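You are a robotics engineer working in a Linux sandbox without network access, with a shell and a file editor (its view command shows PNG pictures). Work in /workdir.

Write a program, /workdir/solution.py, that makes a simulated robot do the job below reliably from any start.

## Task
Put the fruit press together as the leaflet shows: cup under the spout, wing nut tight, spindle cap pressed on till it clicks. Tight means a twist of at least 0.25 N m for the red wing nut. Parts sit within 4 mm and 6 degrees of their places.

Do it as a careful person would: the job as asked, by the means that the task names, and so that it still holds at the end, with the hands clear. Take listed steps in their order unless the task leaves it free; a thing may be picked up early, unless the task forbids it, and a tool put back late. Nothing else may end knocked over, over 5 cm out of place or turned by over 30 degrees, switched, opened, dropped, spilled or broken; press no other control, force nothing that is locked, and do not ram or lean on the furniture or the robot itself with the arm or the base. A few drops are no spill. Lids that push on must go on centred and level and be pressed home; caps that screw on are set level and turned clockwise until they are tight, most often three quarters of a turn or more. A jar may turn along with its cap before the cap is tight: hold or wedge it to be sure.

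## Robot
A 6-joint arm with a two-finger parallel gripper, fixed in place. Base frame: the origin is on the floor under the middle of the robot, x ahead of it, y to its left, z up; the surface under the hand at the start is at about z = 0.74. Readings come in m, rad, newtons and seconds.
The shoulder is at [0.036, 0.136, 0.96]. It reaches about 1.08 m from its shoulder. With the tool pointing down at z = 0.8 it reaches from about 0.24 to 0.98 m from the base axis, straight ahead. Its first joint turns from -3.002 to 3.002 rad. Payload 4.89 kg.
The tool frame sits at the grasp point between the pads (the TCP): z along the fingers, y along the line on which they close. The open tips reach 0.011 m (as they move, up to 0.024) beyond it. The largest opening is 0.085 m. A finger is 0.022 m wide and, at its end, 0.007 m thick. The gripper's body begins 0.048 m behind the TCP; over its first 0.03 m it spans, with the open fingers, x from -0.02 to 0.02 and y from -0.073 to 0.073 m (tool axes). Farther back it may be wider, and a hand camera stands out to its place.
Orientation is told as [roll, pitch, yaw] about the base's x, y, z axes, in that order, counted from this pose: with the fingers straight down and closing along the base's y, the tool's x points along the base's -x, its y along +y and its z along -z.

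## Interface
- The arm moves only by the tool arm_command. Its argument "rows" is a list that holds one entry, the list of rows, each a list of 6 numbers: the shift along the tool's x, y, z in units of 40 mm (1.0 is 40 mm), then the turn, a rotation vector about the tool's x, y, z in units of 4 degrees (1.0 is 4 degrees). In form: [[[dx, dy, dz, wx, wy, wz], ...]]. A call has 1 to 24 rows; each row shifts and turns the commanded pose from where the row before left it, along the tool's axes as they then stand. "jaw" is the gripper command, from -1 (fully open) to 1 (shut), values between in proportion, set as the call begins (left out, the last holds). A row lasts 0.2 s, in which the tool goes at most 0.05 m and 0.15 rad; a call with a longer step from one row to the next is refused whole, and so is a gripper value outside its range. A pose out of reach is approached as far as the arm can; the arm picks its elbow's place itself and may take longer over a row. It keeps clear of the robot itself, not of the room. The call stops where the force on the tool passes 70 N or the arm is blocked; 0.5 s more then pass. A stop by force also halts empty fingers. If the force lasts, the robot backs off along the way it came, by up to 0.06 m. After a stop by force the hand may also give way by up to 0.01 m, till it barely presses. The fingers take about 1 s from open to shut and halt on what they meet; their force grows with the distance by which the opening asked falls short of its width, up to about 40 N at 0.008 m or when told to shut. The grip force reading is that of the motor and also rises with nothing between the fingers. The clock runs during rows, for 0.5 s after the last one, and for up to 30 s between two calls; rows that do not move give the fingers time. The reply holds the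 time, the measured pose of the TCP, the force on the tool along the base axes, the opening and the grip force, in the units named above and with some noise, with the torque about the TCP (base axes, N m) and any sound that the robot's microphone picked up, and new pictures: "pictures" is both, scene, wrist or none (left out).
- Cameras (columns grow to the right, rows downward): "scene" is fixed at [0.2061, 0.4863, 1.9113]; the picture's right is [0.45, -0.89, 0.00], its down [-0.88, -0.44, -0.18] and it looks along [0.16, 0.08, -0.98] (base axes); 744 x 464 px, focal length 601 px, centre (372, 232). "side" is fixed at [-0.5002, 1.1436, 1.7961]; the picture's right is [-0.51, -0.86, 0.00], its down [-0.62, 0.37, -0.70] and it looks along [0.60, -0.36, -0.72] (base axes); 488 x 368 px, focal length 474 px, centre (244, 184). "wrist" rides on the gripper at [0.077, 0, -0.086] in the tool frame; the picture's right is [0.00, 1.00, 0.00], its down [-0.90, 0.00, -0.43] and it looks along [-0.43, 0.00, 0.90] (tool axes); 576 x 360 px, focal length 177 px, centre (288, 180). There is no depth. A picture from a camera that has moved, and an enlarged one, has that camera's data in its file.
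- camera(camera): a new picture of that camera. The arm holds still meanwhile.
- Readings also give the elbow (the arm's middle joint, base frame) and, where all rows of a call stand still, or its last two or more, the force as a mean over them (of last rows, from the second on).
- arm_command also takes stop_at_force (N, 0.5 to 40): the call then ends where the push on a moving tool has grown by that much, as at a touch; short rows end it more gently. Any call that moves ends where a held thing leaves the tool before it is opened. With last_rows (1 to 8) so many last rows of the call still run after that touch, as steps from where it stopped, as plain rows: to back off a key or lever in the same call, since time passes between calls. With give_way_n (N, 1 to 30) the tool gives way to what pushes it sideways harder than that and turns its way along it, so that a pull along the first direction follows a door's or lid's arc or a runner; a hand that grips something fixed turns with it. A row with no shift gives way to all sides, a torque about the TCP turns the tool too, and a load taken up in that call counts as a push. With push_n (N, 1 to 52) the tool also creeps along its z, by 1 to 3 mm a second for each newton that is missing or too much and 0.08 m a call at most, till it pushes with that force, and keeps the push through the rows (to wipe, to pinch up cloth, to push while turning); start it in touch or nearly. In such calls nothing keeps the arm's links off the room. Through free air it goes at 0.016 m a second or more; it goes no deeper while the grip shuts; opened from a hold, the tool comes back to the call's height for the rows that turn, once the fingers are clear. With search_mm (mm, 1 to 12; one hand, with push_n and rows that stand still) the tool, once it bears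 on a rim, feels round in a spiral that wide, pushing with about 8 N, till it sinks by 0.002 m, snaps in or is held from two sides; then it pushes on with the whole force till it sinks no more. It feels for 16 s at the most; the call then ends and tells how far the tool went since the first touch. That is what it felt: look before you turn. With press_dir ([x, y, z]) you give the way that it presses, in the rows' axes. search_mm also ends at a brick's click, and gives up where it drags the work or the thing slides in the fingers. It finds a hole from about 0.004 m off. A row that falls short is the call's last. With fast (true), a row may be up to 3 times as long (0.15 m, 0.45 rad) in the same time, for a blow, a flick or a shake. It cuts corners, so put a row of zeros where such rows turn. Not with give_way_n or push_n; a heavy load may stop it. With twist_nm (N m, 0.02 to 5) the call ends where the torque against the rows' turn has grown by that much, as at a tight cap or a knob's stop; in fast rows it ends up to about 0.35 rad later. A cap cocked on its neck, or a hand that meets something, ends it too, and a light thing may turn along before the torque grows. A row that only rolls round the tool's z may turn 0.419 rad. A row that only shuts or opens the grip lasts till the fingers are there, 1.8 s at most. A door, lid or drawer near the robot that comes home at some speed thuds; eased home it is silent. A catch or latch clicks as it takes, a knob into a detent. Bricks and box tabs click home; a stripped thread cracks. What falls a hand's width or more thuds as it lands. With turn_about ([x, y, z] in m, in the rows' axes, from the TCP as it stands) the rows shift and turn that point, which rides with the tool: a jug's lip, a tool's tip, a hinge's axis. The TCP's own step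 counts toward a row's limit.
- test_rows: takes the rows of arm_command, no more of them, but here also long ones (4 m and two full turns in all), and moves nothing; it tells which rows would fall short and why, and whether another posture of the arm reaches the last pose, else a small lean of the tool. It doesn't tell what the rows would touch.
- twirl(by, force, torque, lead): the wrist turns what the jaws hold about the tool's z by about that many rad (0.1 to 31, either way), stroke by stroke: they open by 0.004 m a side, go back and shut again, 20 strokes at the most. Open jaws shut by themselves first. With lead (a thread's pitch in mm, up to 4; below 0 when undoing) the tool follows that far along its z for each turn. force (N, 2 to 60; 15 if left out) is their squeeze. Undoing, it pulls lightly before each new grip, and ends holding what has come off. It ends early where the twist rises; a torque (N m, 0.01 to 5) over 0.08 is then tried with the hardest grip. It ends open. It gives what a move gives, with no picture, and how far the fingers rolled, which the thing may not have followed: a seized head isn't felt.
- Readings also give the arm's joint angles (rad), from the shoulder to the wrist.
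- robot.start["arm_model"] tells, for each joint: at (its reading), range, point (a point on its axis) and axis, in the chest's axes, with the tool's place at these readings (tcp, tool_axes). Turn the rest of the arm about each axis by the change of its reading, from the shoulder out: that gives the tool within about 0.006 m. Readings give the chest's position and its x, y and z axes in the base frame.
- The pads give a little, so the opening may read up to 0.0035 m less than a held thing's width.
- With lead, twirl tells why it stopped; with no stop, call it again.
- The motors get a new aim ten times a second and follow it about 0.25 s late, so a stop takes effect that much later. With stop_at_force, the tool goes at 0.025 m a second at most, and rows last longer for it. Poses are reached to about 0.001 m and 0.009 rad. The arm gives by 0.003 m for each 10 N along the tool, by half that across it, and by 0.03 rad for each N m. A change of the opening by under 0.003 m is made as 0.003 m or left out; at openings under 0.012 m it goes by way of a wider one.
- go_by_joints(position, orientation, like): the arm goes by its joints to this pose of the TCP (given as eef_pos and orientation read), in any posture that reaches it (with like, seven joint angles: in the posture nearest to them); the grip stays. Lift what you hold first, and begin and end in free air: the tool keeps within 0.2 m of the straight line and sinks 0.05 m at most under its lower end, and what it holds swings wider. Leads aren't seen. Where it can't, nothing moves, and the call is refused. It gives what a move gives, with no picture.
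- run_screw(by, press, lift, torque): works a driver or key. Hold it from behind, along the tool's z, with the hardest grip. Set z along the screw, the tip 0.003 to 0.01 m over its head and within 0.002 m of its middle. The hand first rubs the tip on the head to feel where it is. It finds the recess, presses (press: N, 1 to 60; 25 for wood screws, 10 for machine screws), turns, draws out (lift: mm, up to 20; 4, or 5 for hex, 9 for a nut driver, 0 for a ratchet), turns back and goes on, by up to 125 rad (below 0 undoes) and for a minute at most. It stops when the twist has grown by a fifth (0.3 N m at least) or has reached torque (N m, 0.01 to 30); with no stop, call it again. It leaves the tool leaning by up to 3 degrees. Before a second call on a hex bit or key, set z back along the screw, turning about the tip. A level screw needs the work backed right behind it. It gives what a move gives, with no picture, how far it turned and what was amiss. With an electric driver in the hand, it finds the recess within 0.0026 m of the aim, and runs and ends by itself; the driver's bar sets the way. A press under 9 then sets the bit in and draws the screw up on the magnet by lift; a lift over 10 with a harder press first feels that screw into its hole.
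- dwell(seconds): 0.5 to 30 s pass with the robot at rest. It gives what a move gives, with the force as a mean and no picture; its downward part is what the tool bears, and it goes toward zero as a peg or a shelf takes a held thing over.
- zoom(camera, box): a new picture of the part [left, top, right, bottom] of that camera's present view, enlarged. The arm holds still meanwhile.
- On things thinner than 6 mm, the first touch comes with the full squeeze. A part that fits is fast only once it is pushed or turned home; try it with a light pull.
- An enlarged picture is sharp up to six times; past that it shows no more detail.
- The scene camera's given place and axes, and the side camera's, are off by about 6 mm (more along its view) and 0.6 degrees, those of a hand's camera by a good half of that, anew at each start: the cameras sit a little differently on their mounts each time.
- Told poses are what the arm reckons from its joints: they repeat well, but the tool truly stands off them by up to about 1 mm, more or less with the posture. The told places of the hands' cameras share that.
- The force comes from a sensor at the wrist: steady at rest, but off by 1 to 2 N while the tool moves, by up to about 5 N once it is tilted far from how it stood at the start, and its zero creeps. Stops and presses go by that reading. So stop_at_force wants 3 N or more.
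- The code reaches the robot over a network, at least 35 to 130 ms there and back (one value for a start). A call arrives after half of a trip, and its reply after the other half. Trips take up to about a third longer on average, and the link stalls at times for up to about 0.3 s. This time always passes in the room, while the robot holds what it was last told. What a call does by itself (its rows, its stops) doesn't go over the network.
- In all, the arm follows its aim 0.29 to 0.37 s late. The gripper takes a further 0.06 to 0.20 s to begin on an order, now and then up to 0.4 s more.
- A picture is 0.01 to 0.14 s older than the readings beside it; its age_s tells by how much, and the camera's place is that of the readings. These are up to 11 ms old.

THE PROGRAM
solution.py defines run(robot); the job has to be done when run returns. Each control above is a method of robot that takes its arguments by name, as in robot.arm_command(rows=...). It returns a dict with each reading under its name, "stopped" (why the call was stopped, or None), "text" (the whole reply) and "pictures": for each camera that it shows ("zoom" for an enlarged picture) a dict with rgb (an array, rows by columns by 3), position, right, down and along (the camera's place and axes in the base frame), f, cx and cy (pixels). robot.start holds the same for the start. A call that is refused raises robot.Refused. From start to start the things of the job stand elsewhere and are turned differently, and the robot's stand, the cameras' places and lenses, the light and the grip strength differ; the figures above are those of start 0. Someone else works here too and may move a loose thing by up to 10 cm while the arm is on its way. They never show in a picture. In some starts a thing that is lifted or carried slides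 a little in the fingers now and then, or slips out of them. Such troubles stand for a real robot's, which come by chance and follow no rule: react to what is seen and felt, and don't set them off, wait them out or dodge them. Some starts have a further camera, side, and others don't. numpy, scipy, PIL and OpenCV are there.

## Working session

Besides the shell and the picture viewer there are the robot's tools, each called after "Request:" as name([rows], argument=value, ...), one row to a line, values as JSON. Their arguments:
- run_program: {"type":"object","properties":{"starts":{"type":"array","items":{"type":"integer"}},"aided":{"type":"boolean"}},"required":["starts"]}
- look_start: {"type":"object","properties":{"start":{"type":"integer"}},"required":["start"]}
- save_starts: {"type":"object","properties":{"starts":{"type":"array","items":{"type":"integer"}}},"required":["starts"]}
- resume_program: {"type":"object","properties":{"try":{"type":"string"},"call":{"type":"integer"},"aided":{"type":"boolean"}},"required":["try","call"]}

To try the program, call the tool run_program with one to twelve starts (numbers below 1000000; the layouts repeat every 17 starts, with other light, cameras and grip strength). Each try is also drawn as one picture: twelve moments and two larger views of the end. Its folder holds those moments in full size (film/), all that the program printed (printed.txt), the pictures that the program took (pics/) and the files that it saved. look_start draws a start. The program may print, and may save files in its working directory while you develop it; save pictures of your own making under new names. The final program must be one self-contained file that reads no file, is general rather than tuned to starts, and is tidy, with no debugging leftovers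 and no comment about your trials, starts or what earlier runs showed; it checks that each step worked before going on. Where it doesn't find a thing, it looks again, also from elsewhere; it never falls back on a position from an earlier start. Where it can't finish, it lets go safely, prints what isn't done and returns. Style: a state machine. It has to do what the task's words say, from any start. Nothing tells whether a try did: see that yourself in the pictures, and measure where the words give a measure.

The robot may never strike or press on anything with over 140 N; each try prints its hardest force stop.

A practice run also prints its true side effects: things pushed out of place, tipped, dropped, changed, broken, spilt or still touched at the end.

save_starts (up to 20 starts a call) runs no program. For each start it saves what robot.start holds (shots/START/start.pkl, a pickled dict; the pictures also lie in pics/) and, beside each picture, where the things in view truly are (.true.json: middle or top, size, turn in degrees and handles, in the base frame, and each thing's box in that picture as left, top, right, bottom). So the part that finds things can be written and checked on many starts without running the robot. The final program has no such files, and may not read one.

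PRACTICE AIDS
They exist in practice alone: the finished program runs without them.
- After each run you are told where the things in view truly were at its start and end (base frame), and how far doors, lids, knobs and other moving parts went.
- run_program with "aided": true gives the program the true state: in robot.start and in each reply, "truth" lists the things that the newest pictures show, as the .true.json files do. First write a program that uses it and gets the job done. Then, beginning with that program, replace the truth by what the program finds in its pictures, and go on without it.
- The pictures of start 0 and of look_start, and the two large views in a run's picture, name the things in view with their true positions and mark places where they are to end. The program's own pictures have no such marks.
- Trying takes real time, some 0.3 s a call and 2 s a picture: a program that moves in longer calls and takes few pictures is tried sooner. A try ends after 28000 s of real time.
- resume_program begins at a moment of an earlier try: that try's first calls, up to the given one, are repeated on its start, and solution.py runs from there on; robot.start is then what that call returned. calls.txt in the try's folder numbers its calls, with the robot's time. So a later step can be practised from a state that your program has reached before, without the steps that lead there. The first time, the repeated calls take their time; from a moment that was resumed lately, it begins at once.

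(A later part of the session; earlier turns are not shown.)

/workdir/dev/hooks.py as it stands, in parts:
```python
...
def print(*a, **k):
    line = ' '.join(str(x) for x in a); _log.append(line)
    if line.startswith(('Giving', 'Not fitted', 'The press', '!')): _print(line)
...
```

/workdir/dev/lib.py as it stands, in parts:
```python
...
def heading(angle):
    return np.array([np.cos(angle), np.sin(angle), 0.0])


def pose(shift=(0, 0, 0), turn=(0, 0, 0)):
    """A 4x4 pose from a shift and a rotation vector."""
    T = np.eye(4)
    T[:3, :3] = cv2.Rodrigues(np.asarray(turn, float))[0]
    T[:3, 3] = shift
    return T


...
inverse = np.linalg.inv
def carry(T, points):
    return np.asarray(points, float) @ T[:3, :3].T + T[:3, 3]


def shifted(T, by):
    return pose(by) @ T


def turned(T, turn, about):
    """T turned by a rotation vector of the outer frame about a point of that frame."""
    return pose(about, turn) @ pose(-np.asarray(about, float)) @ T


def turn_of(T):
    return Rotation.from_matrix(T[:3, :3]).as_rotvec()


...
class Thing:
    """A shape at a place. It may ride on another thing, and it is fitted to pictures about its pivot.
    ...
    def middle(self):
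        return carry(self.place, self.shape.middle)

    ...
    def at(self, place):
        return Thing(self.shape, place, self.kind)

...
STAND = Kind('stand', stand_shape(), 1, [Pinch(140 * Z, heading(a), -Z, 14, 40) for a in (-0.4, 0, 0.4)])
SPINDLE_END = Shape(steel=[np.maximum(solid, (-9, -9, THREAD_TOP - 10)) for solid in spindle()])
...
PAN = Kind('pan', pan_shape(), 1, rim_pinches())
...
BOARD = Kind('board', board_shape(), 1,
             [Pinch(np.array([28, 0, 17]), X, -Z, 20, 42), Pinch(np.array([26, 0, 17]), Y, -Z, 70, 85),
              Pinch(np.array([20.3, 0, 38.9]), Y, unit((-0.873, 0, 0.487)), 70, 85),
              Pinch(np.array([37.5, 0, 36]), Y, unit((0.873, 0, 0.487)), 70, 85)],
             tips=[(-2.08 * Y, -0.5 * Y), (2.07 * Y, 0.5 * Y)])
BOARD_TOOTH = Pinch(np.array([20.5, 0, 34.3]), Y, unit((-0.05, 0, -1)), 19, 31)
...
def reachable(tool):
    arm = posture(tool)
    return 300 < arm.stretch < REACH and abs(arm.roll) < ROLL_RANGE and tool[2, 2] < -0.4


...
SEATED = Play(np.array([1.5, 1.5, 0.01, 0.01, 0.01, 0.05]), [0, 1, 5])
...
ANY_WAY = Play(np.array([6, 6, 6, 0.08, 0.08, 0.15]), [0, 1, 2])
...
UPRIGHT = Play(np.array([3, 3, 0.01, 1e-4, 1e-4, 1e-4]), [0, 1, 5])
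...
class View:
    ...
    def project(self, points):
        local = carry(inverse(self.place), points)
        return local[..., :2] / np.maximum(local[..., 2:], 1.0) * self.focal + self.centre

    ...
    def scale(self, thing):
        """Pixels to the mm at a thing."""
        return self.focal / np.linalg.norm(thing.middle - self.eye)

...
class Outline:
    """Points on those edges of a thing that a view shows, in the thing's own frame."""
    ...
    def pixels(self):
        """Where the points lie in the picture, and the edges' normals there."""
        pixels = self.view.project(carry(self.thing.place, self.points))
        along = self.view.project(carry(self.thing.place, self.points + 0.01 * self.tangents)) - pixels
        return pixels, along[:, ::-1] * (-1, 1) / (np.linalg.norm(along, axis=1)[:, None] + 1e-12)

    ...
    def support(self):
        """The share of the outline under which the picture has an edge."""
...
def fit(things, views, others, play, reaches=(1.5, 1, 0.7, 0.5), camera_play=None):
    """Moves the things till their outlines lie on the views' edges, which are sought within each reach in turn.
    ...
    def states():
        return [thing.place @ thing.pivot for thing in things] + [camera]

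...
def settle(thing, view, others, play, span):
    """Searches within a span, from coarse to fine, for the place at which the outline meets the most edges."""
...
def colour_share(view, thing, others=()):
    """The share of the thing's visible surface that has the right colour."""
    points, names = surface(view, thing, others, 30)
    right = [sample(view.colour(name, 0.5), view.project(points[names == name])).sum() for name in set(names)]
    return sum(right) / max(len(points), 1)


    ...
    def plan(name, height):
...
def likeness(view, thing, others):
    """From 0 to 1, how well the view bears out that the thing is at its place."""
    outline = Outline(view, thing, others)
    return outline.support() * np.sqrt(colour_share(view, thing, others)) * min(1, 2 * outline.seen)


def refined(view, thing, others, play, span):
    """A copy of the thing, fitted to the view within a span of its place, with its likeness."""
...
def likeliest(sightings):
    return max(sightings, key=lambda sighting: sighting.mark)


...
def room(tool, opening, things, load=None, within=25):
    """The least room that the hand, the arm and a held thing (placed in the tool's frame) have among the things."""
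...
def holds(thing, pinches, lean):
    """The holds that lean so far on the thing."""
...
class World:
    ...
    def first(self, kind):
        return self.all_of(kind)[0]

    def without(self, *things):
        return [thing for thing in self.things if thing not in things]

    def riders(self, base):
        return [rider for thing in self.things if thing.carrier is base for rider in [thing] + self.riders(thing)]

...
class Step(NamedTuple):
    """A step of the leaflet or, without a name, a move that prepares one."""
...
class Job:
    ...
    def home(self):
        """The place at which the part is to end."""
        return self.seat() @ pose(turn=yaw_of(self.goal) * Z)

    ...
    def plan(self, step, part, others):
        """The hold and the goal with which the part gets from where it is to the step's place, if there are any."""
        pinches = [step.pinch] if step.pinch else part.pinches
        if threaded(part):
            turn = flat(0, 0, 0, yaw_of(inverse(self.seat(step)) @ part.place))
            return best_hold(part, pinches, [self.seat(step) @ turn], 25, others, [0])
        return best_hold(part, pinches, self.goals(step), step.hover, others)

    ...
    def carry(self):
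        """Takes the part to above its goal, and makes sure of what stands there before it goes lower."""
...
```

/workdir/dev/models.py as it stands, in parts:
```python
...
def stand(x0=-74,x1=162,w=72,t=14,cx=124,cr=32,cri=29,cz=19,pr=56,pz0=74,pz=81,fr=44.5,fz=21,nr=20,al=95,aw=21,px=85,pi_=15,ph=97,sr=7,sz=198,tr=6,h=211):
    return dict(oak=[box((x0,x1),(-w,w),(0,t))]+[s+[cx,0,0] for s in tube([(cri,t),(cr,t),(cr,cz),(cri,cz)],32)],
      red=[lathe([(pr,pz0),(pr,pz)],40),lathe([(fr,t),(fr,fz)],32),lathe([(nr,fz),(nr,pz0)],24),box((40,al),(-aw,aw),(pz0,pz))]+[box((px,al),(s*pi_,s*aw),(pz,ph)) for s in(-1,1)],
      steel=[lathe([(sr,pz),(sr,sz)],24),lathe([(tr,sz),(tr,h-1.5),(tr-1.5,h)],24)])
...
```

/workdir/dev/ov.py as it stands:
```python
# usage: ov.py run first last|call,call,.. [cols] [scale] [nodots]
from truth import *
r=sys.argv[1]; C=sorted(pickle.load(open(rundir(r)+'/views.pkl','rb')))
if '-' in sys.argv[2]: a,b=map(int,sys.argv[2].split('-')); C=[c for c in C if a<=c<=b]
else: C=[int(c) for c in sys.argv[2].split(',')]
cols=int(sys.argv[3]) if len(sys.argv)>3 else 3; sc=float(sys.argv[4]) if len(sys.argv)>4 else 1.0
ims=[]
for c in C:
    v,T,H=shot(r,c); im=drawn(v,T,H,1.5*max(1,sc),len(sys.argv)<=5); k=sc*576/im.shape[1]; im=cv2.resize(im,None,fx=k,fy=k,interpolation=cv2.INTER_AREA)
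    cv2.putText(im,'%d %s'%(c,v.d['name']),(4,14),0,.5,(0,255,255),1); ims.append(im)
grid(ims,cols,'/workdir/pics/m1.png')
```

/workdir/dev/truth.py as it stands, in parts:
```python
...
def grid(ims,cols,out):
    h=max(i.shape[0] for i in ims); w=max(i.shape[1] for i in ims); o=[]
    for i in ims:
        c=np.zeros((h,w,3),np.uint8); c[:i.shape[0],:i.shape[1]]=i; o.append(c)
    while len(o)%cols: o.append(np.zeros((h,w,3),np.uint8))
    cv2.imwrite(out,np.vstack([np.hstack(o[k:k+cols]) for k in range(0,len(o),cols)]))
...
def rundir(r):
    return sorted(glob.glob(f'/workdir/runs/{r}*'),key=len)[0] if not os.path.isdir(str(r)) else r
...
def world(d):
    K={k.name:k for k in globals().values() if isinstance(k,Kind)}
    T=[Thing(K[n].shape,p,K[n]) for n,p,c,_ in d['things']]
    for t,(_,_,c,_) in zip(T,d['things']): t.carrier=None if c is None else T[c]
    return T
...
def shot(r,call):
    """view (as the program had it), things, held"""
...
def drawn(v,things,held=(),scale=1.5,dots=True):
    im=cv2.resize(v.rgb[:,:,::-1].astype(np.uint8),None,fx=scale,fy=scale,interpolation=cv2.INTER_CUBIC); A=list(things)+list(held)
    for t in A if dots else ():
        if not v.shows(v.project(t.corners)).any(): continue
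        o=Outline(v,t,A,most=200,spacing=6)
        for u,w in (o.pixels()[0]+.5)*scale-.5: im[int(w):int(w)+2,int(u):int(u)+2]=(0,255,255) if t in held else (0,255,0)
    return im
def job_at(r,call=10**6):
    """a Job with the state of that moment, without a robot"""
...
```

```bash
cd /workdir; for s in 151 157; do grep -B2 -A1 "squared" runs/044_start$s/log.txt | cut -c1-250; done; cd dev; python3 ov.py 044_start156 347,350,352,354,356 3 1.0 nodots; python3 - <<'E'
from truth import *
S=pickle.load(open('/workdir/runs/044_start156/views.pkl','rb'))
print([ (c,S[c]['name']) for c in sorted(S) if 340<c<366])
for t in S[350]['truth']:
    if 'board' in t['name'] or 'stand' in t['name']: print(t)
E
```

```text
stave 9 CHECK #288-289 cpu0.1 stave:0.81,0.77 dstave[1.0 -0.0 0.0 | -0.2 -0.3 1.2] Tstand(1.7 0.0 0.3 1 t0) Tcage(-1.0 0.2 0.4 0 t0) Tstave(-0.5 -1.0 -0.0 2 t0)
   centre 0.35 [0.0 0.0 0.0 | 0.0 -0.0 -0.0]
   squared cage -0.4 -2.3 1.9 cup 1.2/-0/0 pan 1.5/1/0 cage 2.5/3/0 board 232.8/20/0 block 286.4/-1/0 staves(10) 5.5/3/0
stave 9 SQUARE #289-291 cpu0.1 Tstand(1.7 0.0 0.3 1 t0) Tcage(-1.0 0.2 0.4 0 t0) Tstave(-1.4 -0.4 -0.0 0 t0)
stave 8 CHECK #309-310 cpu0.1 stave:0.64,0.55 dstave[3.2 0.2 -0.0 | 0.1 -0.1 -0.9] Tstand(-0.0 0.5 -0.1 -0 t0) Tcage(1.4 0.2 0.1 1 t0) Tstave(0.1 1.4 -0.7 -1 t0)
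   centre 0.47 [0.0 0.0 0.0 | 0.0 -0.0 -0.0]
   squared cage -1.9 -0.0 -0.4 cup 1.4/0/0 pan 1.3/0/0 cage 2.3/-2/0 board 272.4/-3/0 block 379.3/33/0 staves(10) 4.4/3/0
stave 8 SQUARE #310-312 cpu0.1 Tstand(-0.0 0.5 -0.1 -0 t0) Tcage(1.4 0.2 0.1 1 t0) Tstave(2.5 -0.6 -0.7 0 t0)
[(344, 'board 1 align'), (346, 'board 1 align'), (350, 'board 1 check'), (352, 'board 1 retrieve'), (354, 'board 1 retrieve'), (357, 'board 1 retrieve'), (359, 'board 1 inspect'), (361, 'board 1 inspect'), (364, 'board 1 inspect')]
{'name': 'press stand', 'centre': [0.48, 0.645, 0.845], 'size': [0.144, 0.236, 0.211], 'yaw': -97.0, 'tilt': 0, 'foot_top_z': [0.74, 0.951]}
{'name': 'half-round pressing board', 'centre': [0.493, 0.646, 0.853], 'size': [0.106, 0.051, 0.042], 'yaw': 84.0, 'tilt': 19, 'foot_top_z': [0.819, 0.886]}Traceback (most recent call last):
  File "/workdir/dev/ov.py", line 9, in <module>
    v,T,H=shot(r,c); im=drawn(v,T,H,1.5*max(1,sc),len(sys.argv)<=5); k=sc*576/im.shape[1]; im=cv2.resize(im,None,fx=k,fy=k,interpolation=cv2.INTER_AREA)
          ~~~~^^^^^
  File "/workdir/dev/truth.py", line 49, in shot
    d=pickle.load(open(rundir(r)+'/views.pkl','rb'))[call]
      ~~~~~~~~~~~~~~~~~~~~~~~~~~~~~~~~~~~~~~~~~~~~~~^^^^^^
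KeyError: 347
```

```bash
cd /workdir/dev; python3 ov.py 044_start156 346,350,352,354,357,316 3 1.0 nodots; cp ../pics/m1.png ../pics/m2.png; python3 - <<'E'
from truth import *
ims=[]
for s,c in ((151,291),(157,312),(152,None),(156,316)):
    r='044_start%d'%s; S=pickle.load(open(rundir(r)+'/views.pkl','rb'))
    c=c or [c for c in S if 'square' in S[c]['name']][0]
    v,T,H=shot(r,c); st=[t for t in T if t.kind is STAND][0]; end=Thing(SPINDLE_END,st.place)
    p=v.project(end.middle[None])[0].astype(int); k=6
    im=cv2.resize(v.rgb[:,:,::-1].astype(np.uint8),None,fx=k,fy=k,interpolation=cv2.INTER_CUBIC); raw=im.copy()
    for u,w in (Outline(v,end,spacing=1).pixels()[0]+.5)*k: im[int(w):int(w)+2,int(u):int(u)+2]=(0,255,0)
    sl=np.s_[max(0,(p[1]-35)*k):(p[1]+35)*k,(p[0]-35)*k:(p[0]+35)*k]; ims+= [raw[sl],im[sl]]; print(v.scale(end),v.size,v.focal)
grid(ims,4,'/workdir/pics/m1.png')
E
```

```text
2.671333545055724 [576 360] 410.1
2.958994565927962 [576 360] 472.7
2.7980905055295167 [576 360] 434.5
3.1270488750445034 [576 360] 472.7
```

View /workdir/pics/m2.png

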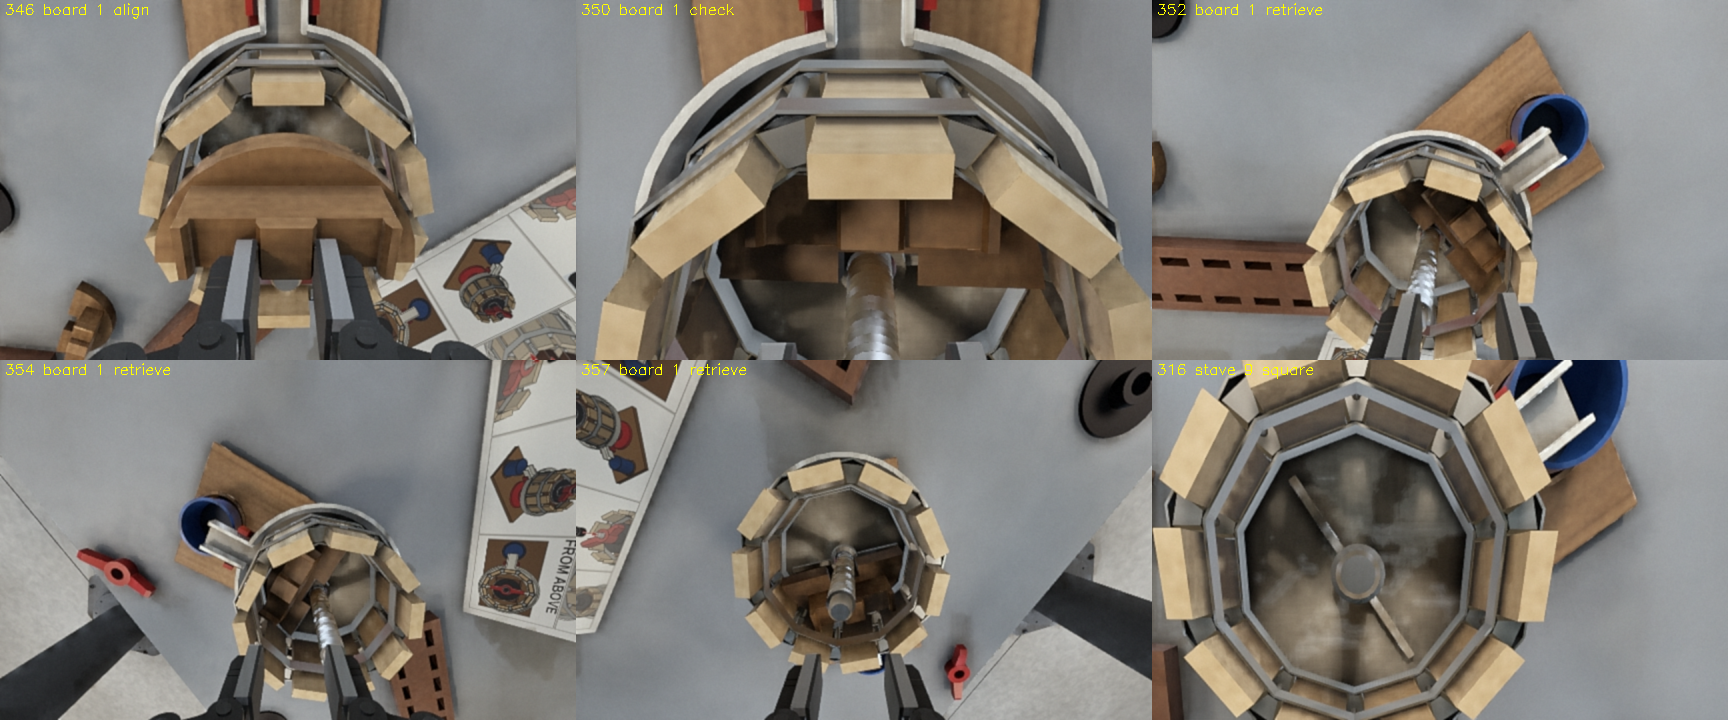

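View /workdir/pics/m1.png

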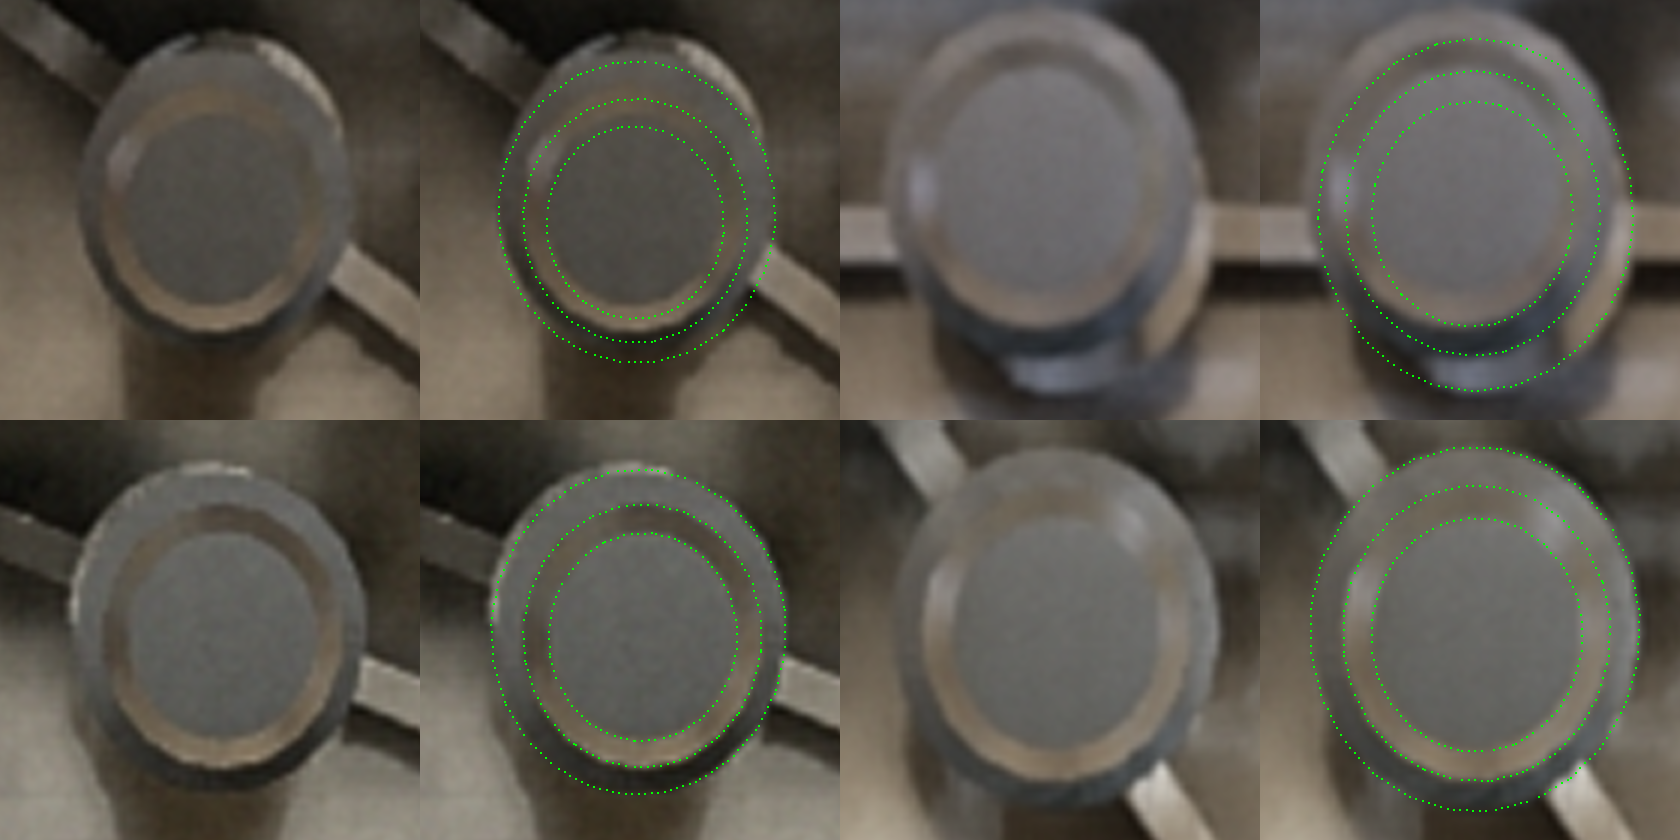

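```bash
cd /workdir; ls runs/*/log.txt | wc -l; for f in runs/0{16,18,19,24,26,28,34,44}_*/log.txt; do grep -A1 "left the tool" $f | grep -v "^--" | paste - - | sed "s|^|$(basename $(dirname $f)) |" | sed 's/F \[.*\] w/w/; s/the commanded pose.*STOP//' | cut -c1-170; done; echo; grep -l "left the tool" runs/041*/calls.txt; head -5 runs/041_start143/calls.txt | cut -c1-200; ls -d runs/0{16,18,19,24,26,28,34,41,44}_* | wc -l
```

```text
100
016_start15    #45 t130.5 z200.7 w0.0/26N stopped in row 4: the held thing left the tool; 	pan CARRY #44-45 cpu0.1
016_start6    #25 t124.7 z269.6 w51.2/0N heard: thud stopped in row 13: the held thing left the tool; 	cup CARRY #24-25 cpu0.1
016_start9    #139 t364.9 z229.8 w6.7/0N stopped in row 4: the held thing left the tool; 	cage CARRY #138-139 cpu0.1
018_start40    #70 t172.3 z278.0 w11.2/0N stopped in row 5: the held thing left the tool; 	board 1 CARRY #69-70 cpu0.1
018_start41    #72 t172.0 z307.1 w10.3/0N heard: thud stopped in row 14: the held thing left the tool; 	board 1 CARRY #71-72 cpu0.1
018_start41    #124 t300.7 z282.5 w10.3/0N heard: thud, thud stopped in row 8: the held thing left the tool; 	board 1 CARRY #118-124 cpu4.5 stand:0.56,0.56,0.33,0.32 cage
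018_start41    #173 t423.9 z297.0 w10.3/0N heard: thud stopped in row 3: the held thing left the tool; 	board 1 CARRY #172-173 cpu0.0
019_start102    #106 t228.1 z168.5 w0.0/26N stopped in row 6: the held thing left the tool; 	pan INSERT #52-106 cpu0.4 Tstand(-1.3 -1.4 -0.2 0 t0)
019_start104    #455 t902.0 z67.1 w13.2/0N stopped in row 5: the held thing left the tool; 	block 2 GRASP #451-455 cpu0.0
019_start104    #468 t927.6 z282.8 w13.2/0N heard: thud stopped in row 12: the held thing left the tool; 	block 2 CARRY #467-468 cpu0.1
019_start108    #25 t69.8 z221.1 w50.9/0N stopped in row 4: the held thing left the tool; 	cup CARRY #24-25 cpu0.0
024_start111    #296 t591.6 z277.3 w62.1/0N heard: thud stopped in row 7: the held thing left the tool; 	^board CARRY #295-296 cpu0.1
024_start111    #491 t954.7 z188.3 w24.0/0N stopped in row 4: the held thing left the tool; 	wing nut CARRY #490-491 cpu0.1
024_start113    #373 t703.2 z66.3 w12.9/0N stopped in row 5: the held thing left the tool; 	block 2 GRASP #369-373 cpu0.0
024_start114    #345 t672.7 z215.3 w12.0/1N stopped in row 9: the held thing left the tool; 	board 1 INSERT #315-345 cpu0.3 Tstand(2.1 -1.0 -0.3 0 t0) Tcage(1.4 2.7 -0.2 
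024_start116    #432 t840.8 z282.6 w12.9/0N heard: thud stopped in row 10: the held thing left the tool; 	block 2 CARRY #431-432 cpu0.0
026_start124    #381 t751.3 z264.4 w0.0/0N stopped in row 16: the held thing left the tool; 	board 2 INSERT #351-381 cpu0.3 Tstand(0.9 -1.2 -0.2 0 t0) Tpan(1.0 -0.3 -0.2 
028_start137    #47 t118.9 z218.3 w0.0/24N stopped in row 5: the held thing left the tool; 	pan CARRY #46-47 cpu0.1
028_start138    #294 t581.2 z260.7 w12.9/0N heard: thud stopped in row 8: the held thing left the tool; 	^board CARRY #293-294 cpu0.1
028_start140    #300 t617.4 z277.6 w13.2/0N heard: thud stopped in row 6: the held thing left the tool; 	^board CARRY #299-300 cpu0.1
028_start142    #339 t675.7 z252.2 w61.6/0N heard: thud stopped in row 8: the held thing left the tool; 	^board CARRY #338-339 cpu0.1
034_start127    #438 t831.9 z202.3 w12.8/0N stopped in row 4: the held thing left the tool; 	block 1 CARRY #437-438 cpu0.1
034_start129    #93 t214.6 z101.9 w5.9/0N stopped in row 5: the held thing left the tool; 	cage GRASP #89-93 cpu0.0
034_start129    #118 t274.7 z321.5 w5.9/0N heard: thud stopped in row 7: the held thing left the tool; 	cage CARRY #117-118 cpu0.1
034_start129    #417 t825.0 z252.8 w62.0/0N heard: thud stopped in row 8: the held thing left the tool; 	^board CARRY #416-417 cpu0.1
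034_start130    #448 t881.9 z253.4 w19.9/0N heard: thud stopped in row 10: the held thing left the tool; 	plate CARRY #447-448 cpu0.1
034_start131    #342 t659.9 z252.9 w61.6/0N heard: thud stopped in row 6: the held thing left the tool; 	^board CARRY #341-342 cpu0.1
034_start137    #26 t85.1 z245.9 w14.7/0N heard: thud stopped in row 10: the held thing left the tool; 	~cap CARRY #25-26 cpu0.1
034_start139    #316 t630.8 z285.5 w12.4/0N heard: thud stopped in row 8: the held thing left the tool; 	^board CARRY #315-316 cpu0.2
044_start156    #348 t645.1 stop_at_force=5.00 z203.7 w10.0/0N stopped in row 24: the held thing left the tool; 	board 1 SHOVE #347-348 cpu0.0
044_start156    #582 t1227.5 z245.2 w10.0/0N stopped in row 7: the held thing left the tool; 	board 1 CARRY #579-582 cpu0.2 cage:0.41 dstand[0.2 0.2 0.0 | -0.0 -0.0 0.0] 
044_start163    #365 t673.8 z251.6 w61.9/0N heard: thud stopped in row 8: the held thing left the tool; 	^board CARRY #364-365 cpu0.0

1 4.8 s arm_command
2 4.9 s camera
3 10.2 s zoom
4 10.3 s zoom
5 10.5 s zoom
76
```

```bash
cd /workdir/dev; cat > c7.py <<'E'
from truth import *
from multiprocessing import Pool
def one(r):
    S=pickle.load(open(r+'/views.pkl','rb')); out=[]; rng=np.random.default_rng(1); fake=[]
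    for c in sorted(S):
        n=S[c]['name']
        if not('square' in n or 'carry' in n and n.split()[0] in('pan','board','^board','block','plate','wing','cap')): continue
        view,_,held=shot(r,c); view.screens+=held; j=job_at(r,c-1); w=j.world; stand=w.first(STAND); riders=w.riders(stand)
        if np.linalg.norm((view.eye-stand.place[:3,3])[:2])>25: continue
        def go(place):
            end=Thing(SPINDLE_END,place); settle(end,view,riders,UPRIGHT,3); fit([end],[view],riders,UPRIGHT)
            return Outline(view,end,riders).support(),end
        m,end=go(stand.place); out.append('%s %.2f(%.1f)'%(n[:2],m,np.linalg.norm(end.middle-carry(stand.place,SPINDLE_END.middle))))
        fake+=[go(shifted(stand.place,d*heading(rng.uniform(0,7))))[0] for d in (7,10,15,25,40,70)]
    return r[-12:]+' '+' '.join(out)+' | fake %s'%np.round(np.sort(fake)[-4:],2)
R=sorted(sum((glob.glob('/workdir/runs/%s_*'%a) for a in sys.argv[1:]),[]))
with Pool(2) as p:
    for l in p.imap(one,R): print(l,flush=True)
E
python3 c7.py 044 2>&1 | cut -c1-330
```

```text
044_start151 st 0.44(1.5) ^b 0.80(0.7) ^b 0.36(2.9) ^b 0.75(2.0) bl 0.80(2.0) bl 0.42(1.6) bl 0.47(0.2) pl 0.80(1.0) wi 0.84(1.0) ca 0.83(0.2) | fake [0.32 0.32 0.33 0.5 ]
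044_start152 st 0.77(0.3) ^b 0.83(0.5) ^b 0.90(1.1) bl 0.76(1.0) bl 0.81(0.1) pl 0.83(0.2) wi 0.90(0.4) ca 0.86(0.3) | fake [0.34 0.34 0.34 0.63]
044_start153 st 0.84(0.4) st 0.86(0.0) ^b 0.86(0.4) ^b 0.91(0.4) bl 0.85(0.4) bl 0.82(0.2) pl 0.90(0.5) wi 0.93(0.4) ca 0.95(0.1) | fake [0.31 0.31 0.32 0.34]
044_start154 st 0.82(0.4) ^b 0.86(0.7) ^b 0.82(0.3) bl 0.89(0.5) bl 0.89(0.1) pl 0.87(0.2) wi 0.91(0.3) ca 0.88(0.2) | fake [0.38 0.46 0.47 0.62]
044_start155 st 0.75(0.7) ^b 0.77(0.3) ^b 0.79(0.1) bl 0.82(0.9) bl 0.74(1.1) pl 0.83(1.0) wi 0.84(0.8) ca 0.77(0.8) | fake [0.34 0.35 0.39 0.44]
044_start156 st 0.77(0.7) st 0.72(0.0) ^b 0.75(0.3) ^b 0.78(0.1) bo 0.80(1.1) bo 0.79(0.3) bo 0.77(0.2) bo 0.82(0.3) | fake [0.29 0.32 0.32 0.56]
044_start157 st 0.47(0.0) ^b 0.68(2.0) ^b 0.77(1.8) bl 0.68(1.4) bl 0.68(0.3) pl 0.74(0.1) wi 0.76(0.4) | fake [0.34 0.38 0.38 0.76]
044_start163 st 0.79(0.8) ^b 0.82(0.3) ^b 0.80(0.3) bl 0.79(0.2) bl 0.78(0.3) pl 0.78(0.2) wi 0.87(0.2) ca 0.82(0.1) | fake [0.32 0.33 0.41 0.41]
```

```bash
cd /workdir/dev; cat > b3.py <<'E'
from truth import *
r='044_start156'; j=job_at(r,351); w=j.world; part=j.part; home=j.home(); others=w.without(part)
def fm(T): L=inverse(home)@T; return '%s %s'%(L[:3,3].round(1),np.degrees(turn_of(L)).round(0))
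V=[shot(r,c)[0] for c in (350,352,354,357,359,361,364)]
true=home@pose((47.9,0,0))@pose(turn=np.radians(19)*Y)@pose((-53.3,0,0))
print('true',fm(true)); ims=[]
for v in V:
    out=[]
    for tilt in (0,0.17,0.33,-0.17,-0.3):
        best=None
        for up in (2,7,12):
            st=shifted(turned(home,tilt*home[:3,1],part.at(home).middle),up*Z)
            s=refined(v,part.at(st),others,ANY_WAY,4)
            best=s if best is None or s.mark>best.mark else best
        out.append('   %.2f: %.2f %s'%(tilt,best.mark,fm(best.thing.place)))
    t=part.at(true); fit([t],[v],others,ANY_WAY); o=Outline(v,t,others)
    print(v.d['name'],'true: %.2f sup %.2f seen %.2f col %.2f'%(likeness(v,t,others),o.support(),o.seen,colour_share(v,t,others)),fm(t.place)); print('\n'.join(out))
    ims.append(drawn(v,[t]+others,scale=1))
t=part.at(true); fit([t],V[1:4],others,ANY_WAY); print('joint',fm(t.place),[round(likeness(v,t,others),2) for v in V])
E
python3 b3.py
```

```text
true [-2.5  0.  17.4] [-0. 19.  0.]
board 1 check true: 0.51 sup 0.58 seen 0.54 col 0.77 [-2.6  0.1 16.5] [-1. 18. -2.]
   0.00: 0.27 [ 3.9  0.3 -0.1] [1. 0. 0.]
   0.17: 0.38 [ 1.3 -0.  11.2] [-1. 10. -1.]
   0.33: 0.55 [-1.3 -0.9 18.7] [-2. 18. -1.]
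   -0.17: 0.28 [ 9.4 -2.5  4.1] [ -2. -10.   1.]
   -0.30: 0.28 [ 11.6  -1.8 -10.1] [ -1. -18.  -0.]
board 1 retrieve true: 0.44 sup 0.50 seen 0.75 col 0.79 [-2.4 -0.3 18.5] [-1. 19. -0.]
   0.00: 0.32 [ 4.5 -2.6 -0. ] [-0.  1. -0.]
   0.17: 0.39 [-0.1  0.1 19.7] [-2. 13.  0.]
   0.33: 0.49 [-1.9 -1.4 20.2] [-3. 18. -0.]
   -0.17: 0.33 [10.3 -4.3 -6.9] [-1. -9. -0.]
   -0.30: 0.27 [12.9 -2.2 -6. ] [ -0. -16.  -0.]
board 1 retrieve true: 0.28 sup 0.50 seen 0.79 col 0.32 [-3.4  1.1 16.4] [ 1. 19. -1.]
   0.00: 0.24 [5.5 0.9 1.6] [-1.  1. -0.]
   0.17: 0.27 [1.6 0.2 5.6] [-2.  8. -0.]
   0.33: 0.30 [-4.1 -0.2 13.6] [-3. 19. -1.]
   -0.17: 0.19 [ 8.1  2.  -2.3] [ 0. -8. -0.]
   -0.30: 0.19 [12.5  2.4 -5.5] [  1. -19.  -1.]
board 1 retrieve true: 0.37 sup 0.44 seen 0.81 col 0.69 [-2.5 -1.2 17.2] [ 2. 18.  3.]
   0.00: 0.29 [ 2.4 -4.   5. ] [-1.  1. -0.]
   0.17: 0.32 [-4.1 -2.7 23.5] [-1. 12.  1.]
   0.33: 0.40 [-1.1 -4.1 11.3] [ 1. 19.  3.]
   -0.17: 0.26 [ 6.9 -3.9 -1.3] [ -0. -12.  -0.]
   -0.30: 0.28 [ 8.2 -3.6  0.1] [  0. -17.   1.]
board 1 inspect true: 0.44 sup 0.48 seen 0.78 col 0.82 [-1.7 -1.  18.2] [-3. 17. -1.]
   0.00: 0.27 [ 0.8 -0.7 10.8] [-2.  0. -0.]
   0.17: 0.37 [ 0.   0.1 16.9] [-2. 10. -0.]
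   0.33: 0.46 [-2.7 -3.8 15.9] [-5. 18. -0.]
   -0.17: 0.23 [ 8.6 -3.8 -4.2] [ -2. -10.   1.]
   -0.30: 0.25 [3.1 1.4 6.9] [  1. -19.   0.]
board 1 inspect true: 0.29 sup 0.46 seen 0.84 col 0.40 [-2.9  0.  16.2] [-1. 19. -0.]
   0.00: 0.24 [-1.3  0.5  5.4] [-1.  2. -1.]
   0.17: 0.27 [-2.8 -0.1  9.8] [-2. 10. -1.]
   0.33: 0.32 [-2.7 -2.1 17. ] [-3. 18. -0.]
   -0.17: 0.17 [ 9.7  1.5 -2.4] [ -0. -11.  -0.]
   -0.30: 0.18 [12.5  3.  -5.2] [  1. -16.  -2.]
board 1 inspect true: 0.41 sup 0.48 seen 0.87 col 0.73 [-2.9 -1.8 18. ] [-0. 18.  2.]
   0.00: 0.26 [ 0.3 -4.9 13.5] [ 0.  1. -0.]
   0.17: 0.29 [-2.7 -5.2 15.7] [-1. 12.  0.]
   0.33: 0.44 [-2.7 -3.1 17.1] [-2. 19.  1.]
   -0.17: 0.28 [ 6.7 -3.9 -0.5] [  1. -11.   1.]
   -0.30: 0.31 [10.2 -3.4 -3.4] [  2. -18.   2.]
joint [-2.9 -1.4 17.6] [-2. 19. -0.] [np.float64(0.36), np.float64(0.44), np.float64(0.26), np.float64(0.28), np.float64(0.35), np.float64(0.29), np.float64(0.31)]
```

```bash
cd /workdir/dev; cat drop.py; cat > b4.py <<'E'
from truth import *
for r,c in (('044_start156',351),('044_start152',None),('044_start157',None)):
    if c is None:
        S=pickle.load(open(rundir(r)+'/states.pkl','rb')); c=[k for k,d in S.items() if d['step']=='board 2' and d['state']=='check'][0]
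    j=job_at(r,c); w=j.world; part=j.part; home=j.home(); others=w.without(part); step=j.step
    poses={'boss':pose((47.9,0,0))@pose(turn=np.radians(19)*Y)@pose((-53.3,0,0)),'rib':pose((50,0,0))@pose(turn=np.radians(7)*Y)@pose((-53.3,0,0)),
      'hoop':pose((5,0,0))@pose(turn=np.radians(-16)*Y)@pose((-2.5,0,0)),'upper':pose((5,0,50))@pose(turn=np.radians(-18)*Y)@pose((-2.5,0,0)),
      'top':pose((10,0,65))@pose(turn=np.radians(-27)*Y)@pose((-2.5,0,0)),'side':pose((1,2,7),np.radians(7.5)*X)}
    for n,T in poses.items():
        p=part.at(home@T); o=[]
        for lean in np.radians([0,7.5,15,22.5,30]):
            o.append(' '.join('%.1f'%room(p.place@h.tool,op,others) for h in holds(p,[BOARD_TOOTH],lean) for op in (31,) if reachable(p.place@h.tool)))
        leg=Step('',BOARD,PAN,step.place@step.halt,20,6,pinch=BOARD_TOOTH); plan=j.plan(leg,p,others)
        print(r,n,' | '.join(o),'->',plan and np.degrees(plan[0].pitch))
E
python3 b4.py
```

```text
# DEV['drops'] = [(kind name, fall height, turn in the part's frame)]: lets the part fall on the way
_carry = Job.carry
def _dropping(self):
    D = DEV.get('drops')
    if D and D[0][0] == self.part.kind.name and self.step.base and self.step.base is not RACK:
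        _, up, turn = D.pop(0); arm = self.arm; things = self.world.things; wide = min(self.hold.pinch.width + 14, 85)
        arm.rise(80); P = arm.tool @ self.load.place; options = []
        for s in (1, -1):
            for yaw in (0, .8, -.8, 1.6, -1.6):
                mid = self.load.at(P).middle
                T = turned(turned(arm.tool, P[:3, :3] @ (s * np.array(turn, float)), mid), yaw * Z, mid)
                if reachable(T) and room(T, wide, things, self.load) > 5:
                    d = 0
                    while room(shifted(T, -(d + 3) * Z), wide, things, self.load) > 4 and self.load.at(shifted(T, -d * Z) @ self.load.place).corners[:, 2].min() > TABLE + up: d += 3
                    options.append((d - 3 * abs(yaw), d, T))
        _, d, T = max(options, key=lambda o: o[0], default=(0, 80, arm.tool))
        arm.move(T); arm.move(shifted(T, -d * Z), speed=80); print('!dropped', self.part.kind.name, len(options), round(self.load.at(arm.tool @ self.load.place).corners[:, 2].min() - TABLE))
        arm.open_to(wide); arm.send([STILL] * 4)
        raise Interrupted('drop')
    return _carry(self)
Job.carry = _dropping
044_start156 boss -5.7 -5.7 | -3.6 -3.6 -5.7 -5.7 | -0.9 -0.9 -5.6 -5.6 | 1.4 1.4 -5.7 -5.7 | -0.3 -0.3 -5.9 -5.9 -> None
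044_start156 rib -3.7 -3.7 | -0.0 -0.0 -5.9 -5.9 | -7.0 -7.0 -5.6 -5.6 | -14.8 -14.8 -6.0 -6.0 | -16.7 -16.7 -5.8 -5.8 -> None
044_start156 hoop -14.1 -14.1 | -4.0 -4.0 -14.5 -14.5 | 1.0 1.0 -10.5 -10.5 | -2.0 -2.0 -0.8 -0.8 | -3.7 -3.7 1.1 1.1 -> -14.999999999999998
044_start156 upper 7.2 7.2 | 7.2 7.2 7.2 7.2 | 7.2 7.2 7.2 7.2 | 7.2 7.2 7.2 7.2 | 7.2 7.2 -> -0.0
044_start156 top 7.2 7.2 | 7.2 7.2 7.2 7.2 | 7.2 7.2 7.2 7.2 | 7.2 7.2 | 7.2 7.2 -> -0.0
044_start156 side -5.7 -5.7 | -6.4 -6.4 -5.9 -5.9 | -12.3 -12.3 -5.5 -5.5 | -13.6 -13.6 -5.8 -5.8 | -7.9 -7.9 -5.7 -5.7 -> None
044_start152 boss -5.9 -5.9 | -3.5 -3.5 -5.8 -5.8 | -1.0 -1.0 -5.8 -5.8 | 1.4 1.4 -5.5 -5.5 | 1.2 1.2 -5.6 -5.6 -> -29.999999999999996
044_start152 rib -3.3 -3.3 | 0.2 0.2 -5.7 -5.7 | -5.5 -5.5 -5.7 -5.7 | -14.2 -14.2 -5.7 -5.7 | -16.8 -16.8 -5.8 -5.8 -> None
044_start152 hoop -15.6 -15.6 | -5.5 -5.5 -15.3 -15.3 | 1.0 1.0 -9.0 -9.0 | 0.8 0.8 | 1.5 1.5 -> 29.999999999999996
044_start152 upper 6.8 6.8 | 6.8 6.8 6.8 6.8 | 6.8 6.8 | 6.8 6.8 | 6.8 6.8 -> -0.0
044_start152 top 6.8 6.8 | 6.8 6.8 | 6.8 6.8 | 6.8 6.8 | 6.8 6.8 -> 14.999999999999998
044_start152 side -6.0 -6.0 | -5.4 -5.4 -5.6 -5.6 | -12.4 -12.4 -5.1 -5.1 | -13.8 -13.8 -5.8 -5.8 | -9.1 -9.1 -5.8 -5.8 -> None
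044_start157 boss -5.8 | -3.4 -5.9 | -0.7 -5.8 | 2.0 -5.4 | -0.9 -> None
044_start157 rib -4.1 | -0.5 -5.7 | -7.6 -5.4 | -15.3 -5.7 | -16.5 -5.8 -> None
044_start157 hoop -13.2 | -3.5 -14.0 | 0.3 -11.2 | -2.3 -1.5 | -4.4 -0.8 -> None
044_start157 upper 7.4 | 7.4 7.4 | 7.4 7.4 | 7.4 7.4 | 7.4 7.4 -> -0.0
044_start157 top 7.4 | 7.4 7.4 | 7.4 7.4 | 7.4 7.4 | 7.4 7.4 -> -0.0
044_start157 side -4.9 | -7.0 -4.6 | -11.9 -5.1 | -13.0 -5.3 | -7.2 -5.2 -> None
```

```bash
cd /workdir/dev; cat > b5.py <<'E'
from truth import *
P=[pose((-2.5,0,17),0.33*Y),pose((4,0,-0.7),-0.28*Y)]
for r in sorted(glob.glob('/workdir/runs/044_*')):
    S=pickle.load(open(r+'/views.pkl','rb'))
    for c in sorted(S):
        n=S[c]['name']
        if not(n.startswith('board') and ('check' in n or 'retrieve' in n and c<360)): continue
        v=shot(r,c)[0]; j=job_at(r,c-1); part=j.part; home=j.home(); others=j.world.without(part); p=part.at(home)
        def fm(T): L=inverse(home)@T; return '%s%s'%(L[:3,3].round(0),np.degrees(turn_of(L)).round(0))
        seated=likeliest([refined(v,p,others,SEATED,0),refined(v,p,others,SEATED,4)])
        sm=likeliest([refined(v,p.at(home@pose(up*Z,.09*w)),others,ANY_WAY,4) for up in (2,7,12) for w in (0*X,X,-X,Y,-Y)])
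        pe=[refined(v,p.at(home@T),others,ANY_WAY,4) for T in P]
        print(r[-3:],n,'seated %.2f small %.2f'%(seated.mark,sm.mark),fm(sm.thing.place),'perch',*['%.2f'%s.mark for s in pe],fm(likeliest(pe).thing.place),flush=True)
E
python3 b5.py
```

```text
151 board 1 check seated 0.30 small 0.32 [2. 0. 1.][ 1. -1.  0.] perch 0.13 0.13 [ 2. -1. -3.][ -1. -20.  -2.]
151 board 2 check seated 0.73 small 0.75 [ 1. -0.  1.][-1. -0. -0.] perch 0.37 0.40 [ 5.  1. -0.][  0. -16.   0.]
152 board 1 check seated 0.70 small 0.79 [1. 1. 1.][ 1. -1.  0.] perch 0.46 0.49 [ 4. -0.  4.][ -0. -15.  -0.]
152 board 2 check seated 0.42 small 0.43 [ 1. -1.  1.][-1. -0.  0.] perch 0.34 0.39 [ 2. -1. -6.][ -0. -17.  -0.]
153 board 1 check seated 0.49 small 0.50 [0. 0. 1.][ 0. -0.  0.] perch 0.21 0.39 [ 9. -0. -4.][  0. -15.   0.]
153 board 2 check seated 0.55 small 0.56 [ 2. -0.  0.][-0. -1.  0.] perch 0.34 0.31 [-3. -0. 11.][ 0. 18.  0.]
154 board 1 check seated 0.75 small 0.79 [ 2. -0.  0.][-0. -1. -0.] perch 0.48 0.53 [4. 1. 4.][ -0. -15.  -0.]
154 board 2 check seated 0.39 small 0.35 [ 3. -1.  1.][-0. -2.  0.] perch 0.31 0.29 [-7. -0. 11.][ 0. 19.  0.]
155 board 1 check seated 0.42 small 0.43 [2. 0. 1.][ 0. -0. -0.] perch 0.29 0.29 [-8.  0. 12.][-0. 18. -0.]
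155 board 2 check seated 0.52 small 0.57 [2. 1. 1.][-0. -0.  0.] perch 0.33 0.34 [ 6. -0.  2.][  1. -16.   0.]
156 board 1 check seated 0.23 small 0.35 [-2. -5.  9.][-6.  0.  1.] perch 0.52 0.25 [-3.  0. 16.][-1. 18. -2.]
156 board 1 retrieve seated 0.29 small 0.34 [ 4. -0. 10.][-1.  6. -0.] perch 0.49 0.22 [-2. -2. 20.][-4. 18. -0.]
156 board 1 retrieve seated 0.20 small 0.27 [ 3. -1.  8.][-3.  7. -0.] perch 0.29 0.16 [-4. -0. 15.][-2. 19. -1.]
156 board 1 retrieve seated 0.31 small 0.33 [ 3. -5.  7.][-5.  2.  1.] perch 0.39 0.26 [-1. -4. 11.][ 1. 19.  3.]
156 board 1 check seated 0.19 small 0.24 [ 0. -1.  9.][-1.  5. -1.] perch 0.21 0.21 [ 8. -2.  1.][ -0. -16.  -0.]
157 board 1 check seated 0.33 small 0.40 [2. 1. 2.][-0. -1. -0.] perch 0.24 0.22 [-7. -1. 18.][-0. 20. -0.]
157 board 2 check seated 0.57 small 0.66 [ 2. -1.  1.][-0. -2. -0.] perch 0.29 0.41 [5. 1. 1.][ -1. -16.  -0.]
163 board 1 check seated 0.61 small 0.68 [1. 0. 2.][0. 1. 0.] perch 0.39 0.45 [3. 0. 6.][  1. -14.   0.]
163 board 2 check seated 0.49 small 0.52 [1. 0. 1.][-0. -0.  1.] perch 0.40 0.41 [ 7.  0. -4.][  0. -14.   1.]
```

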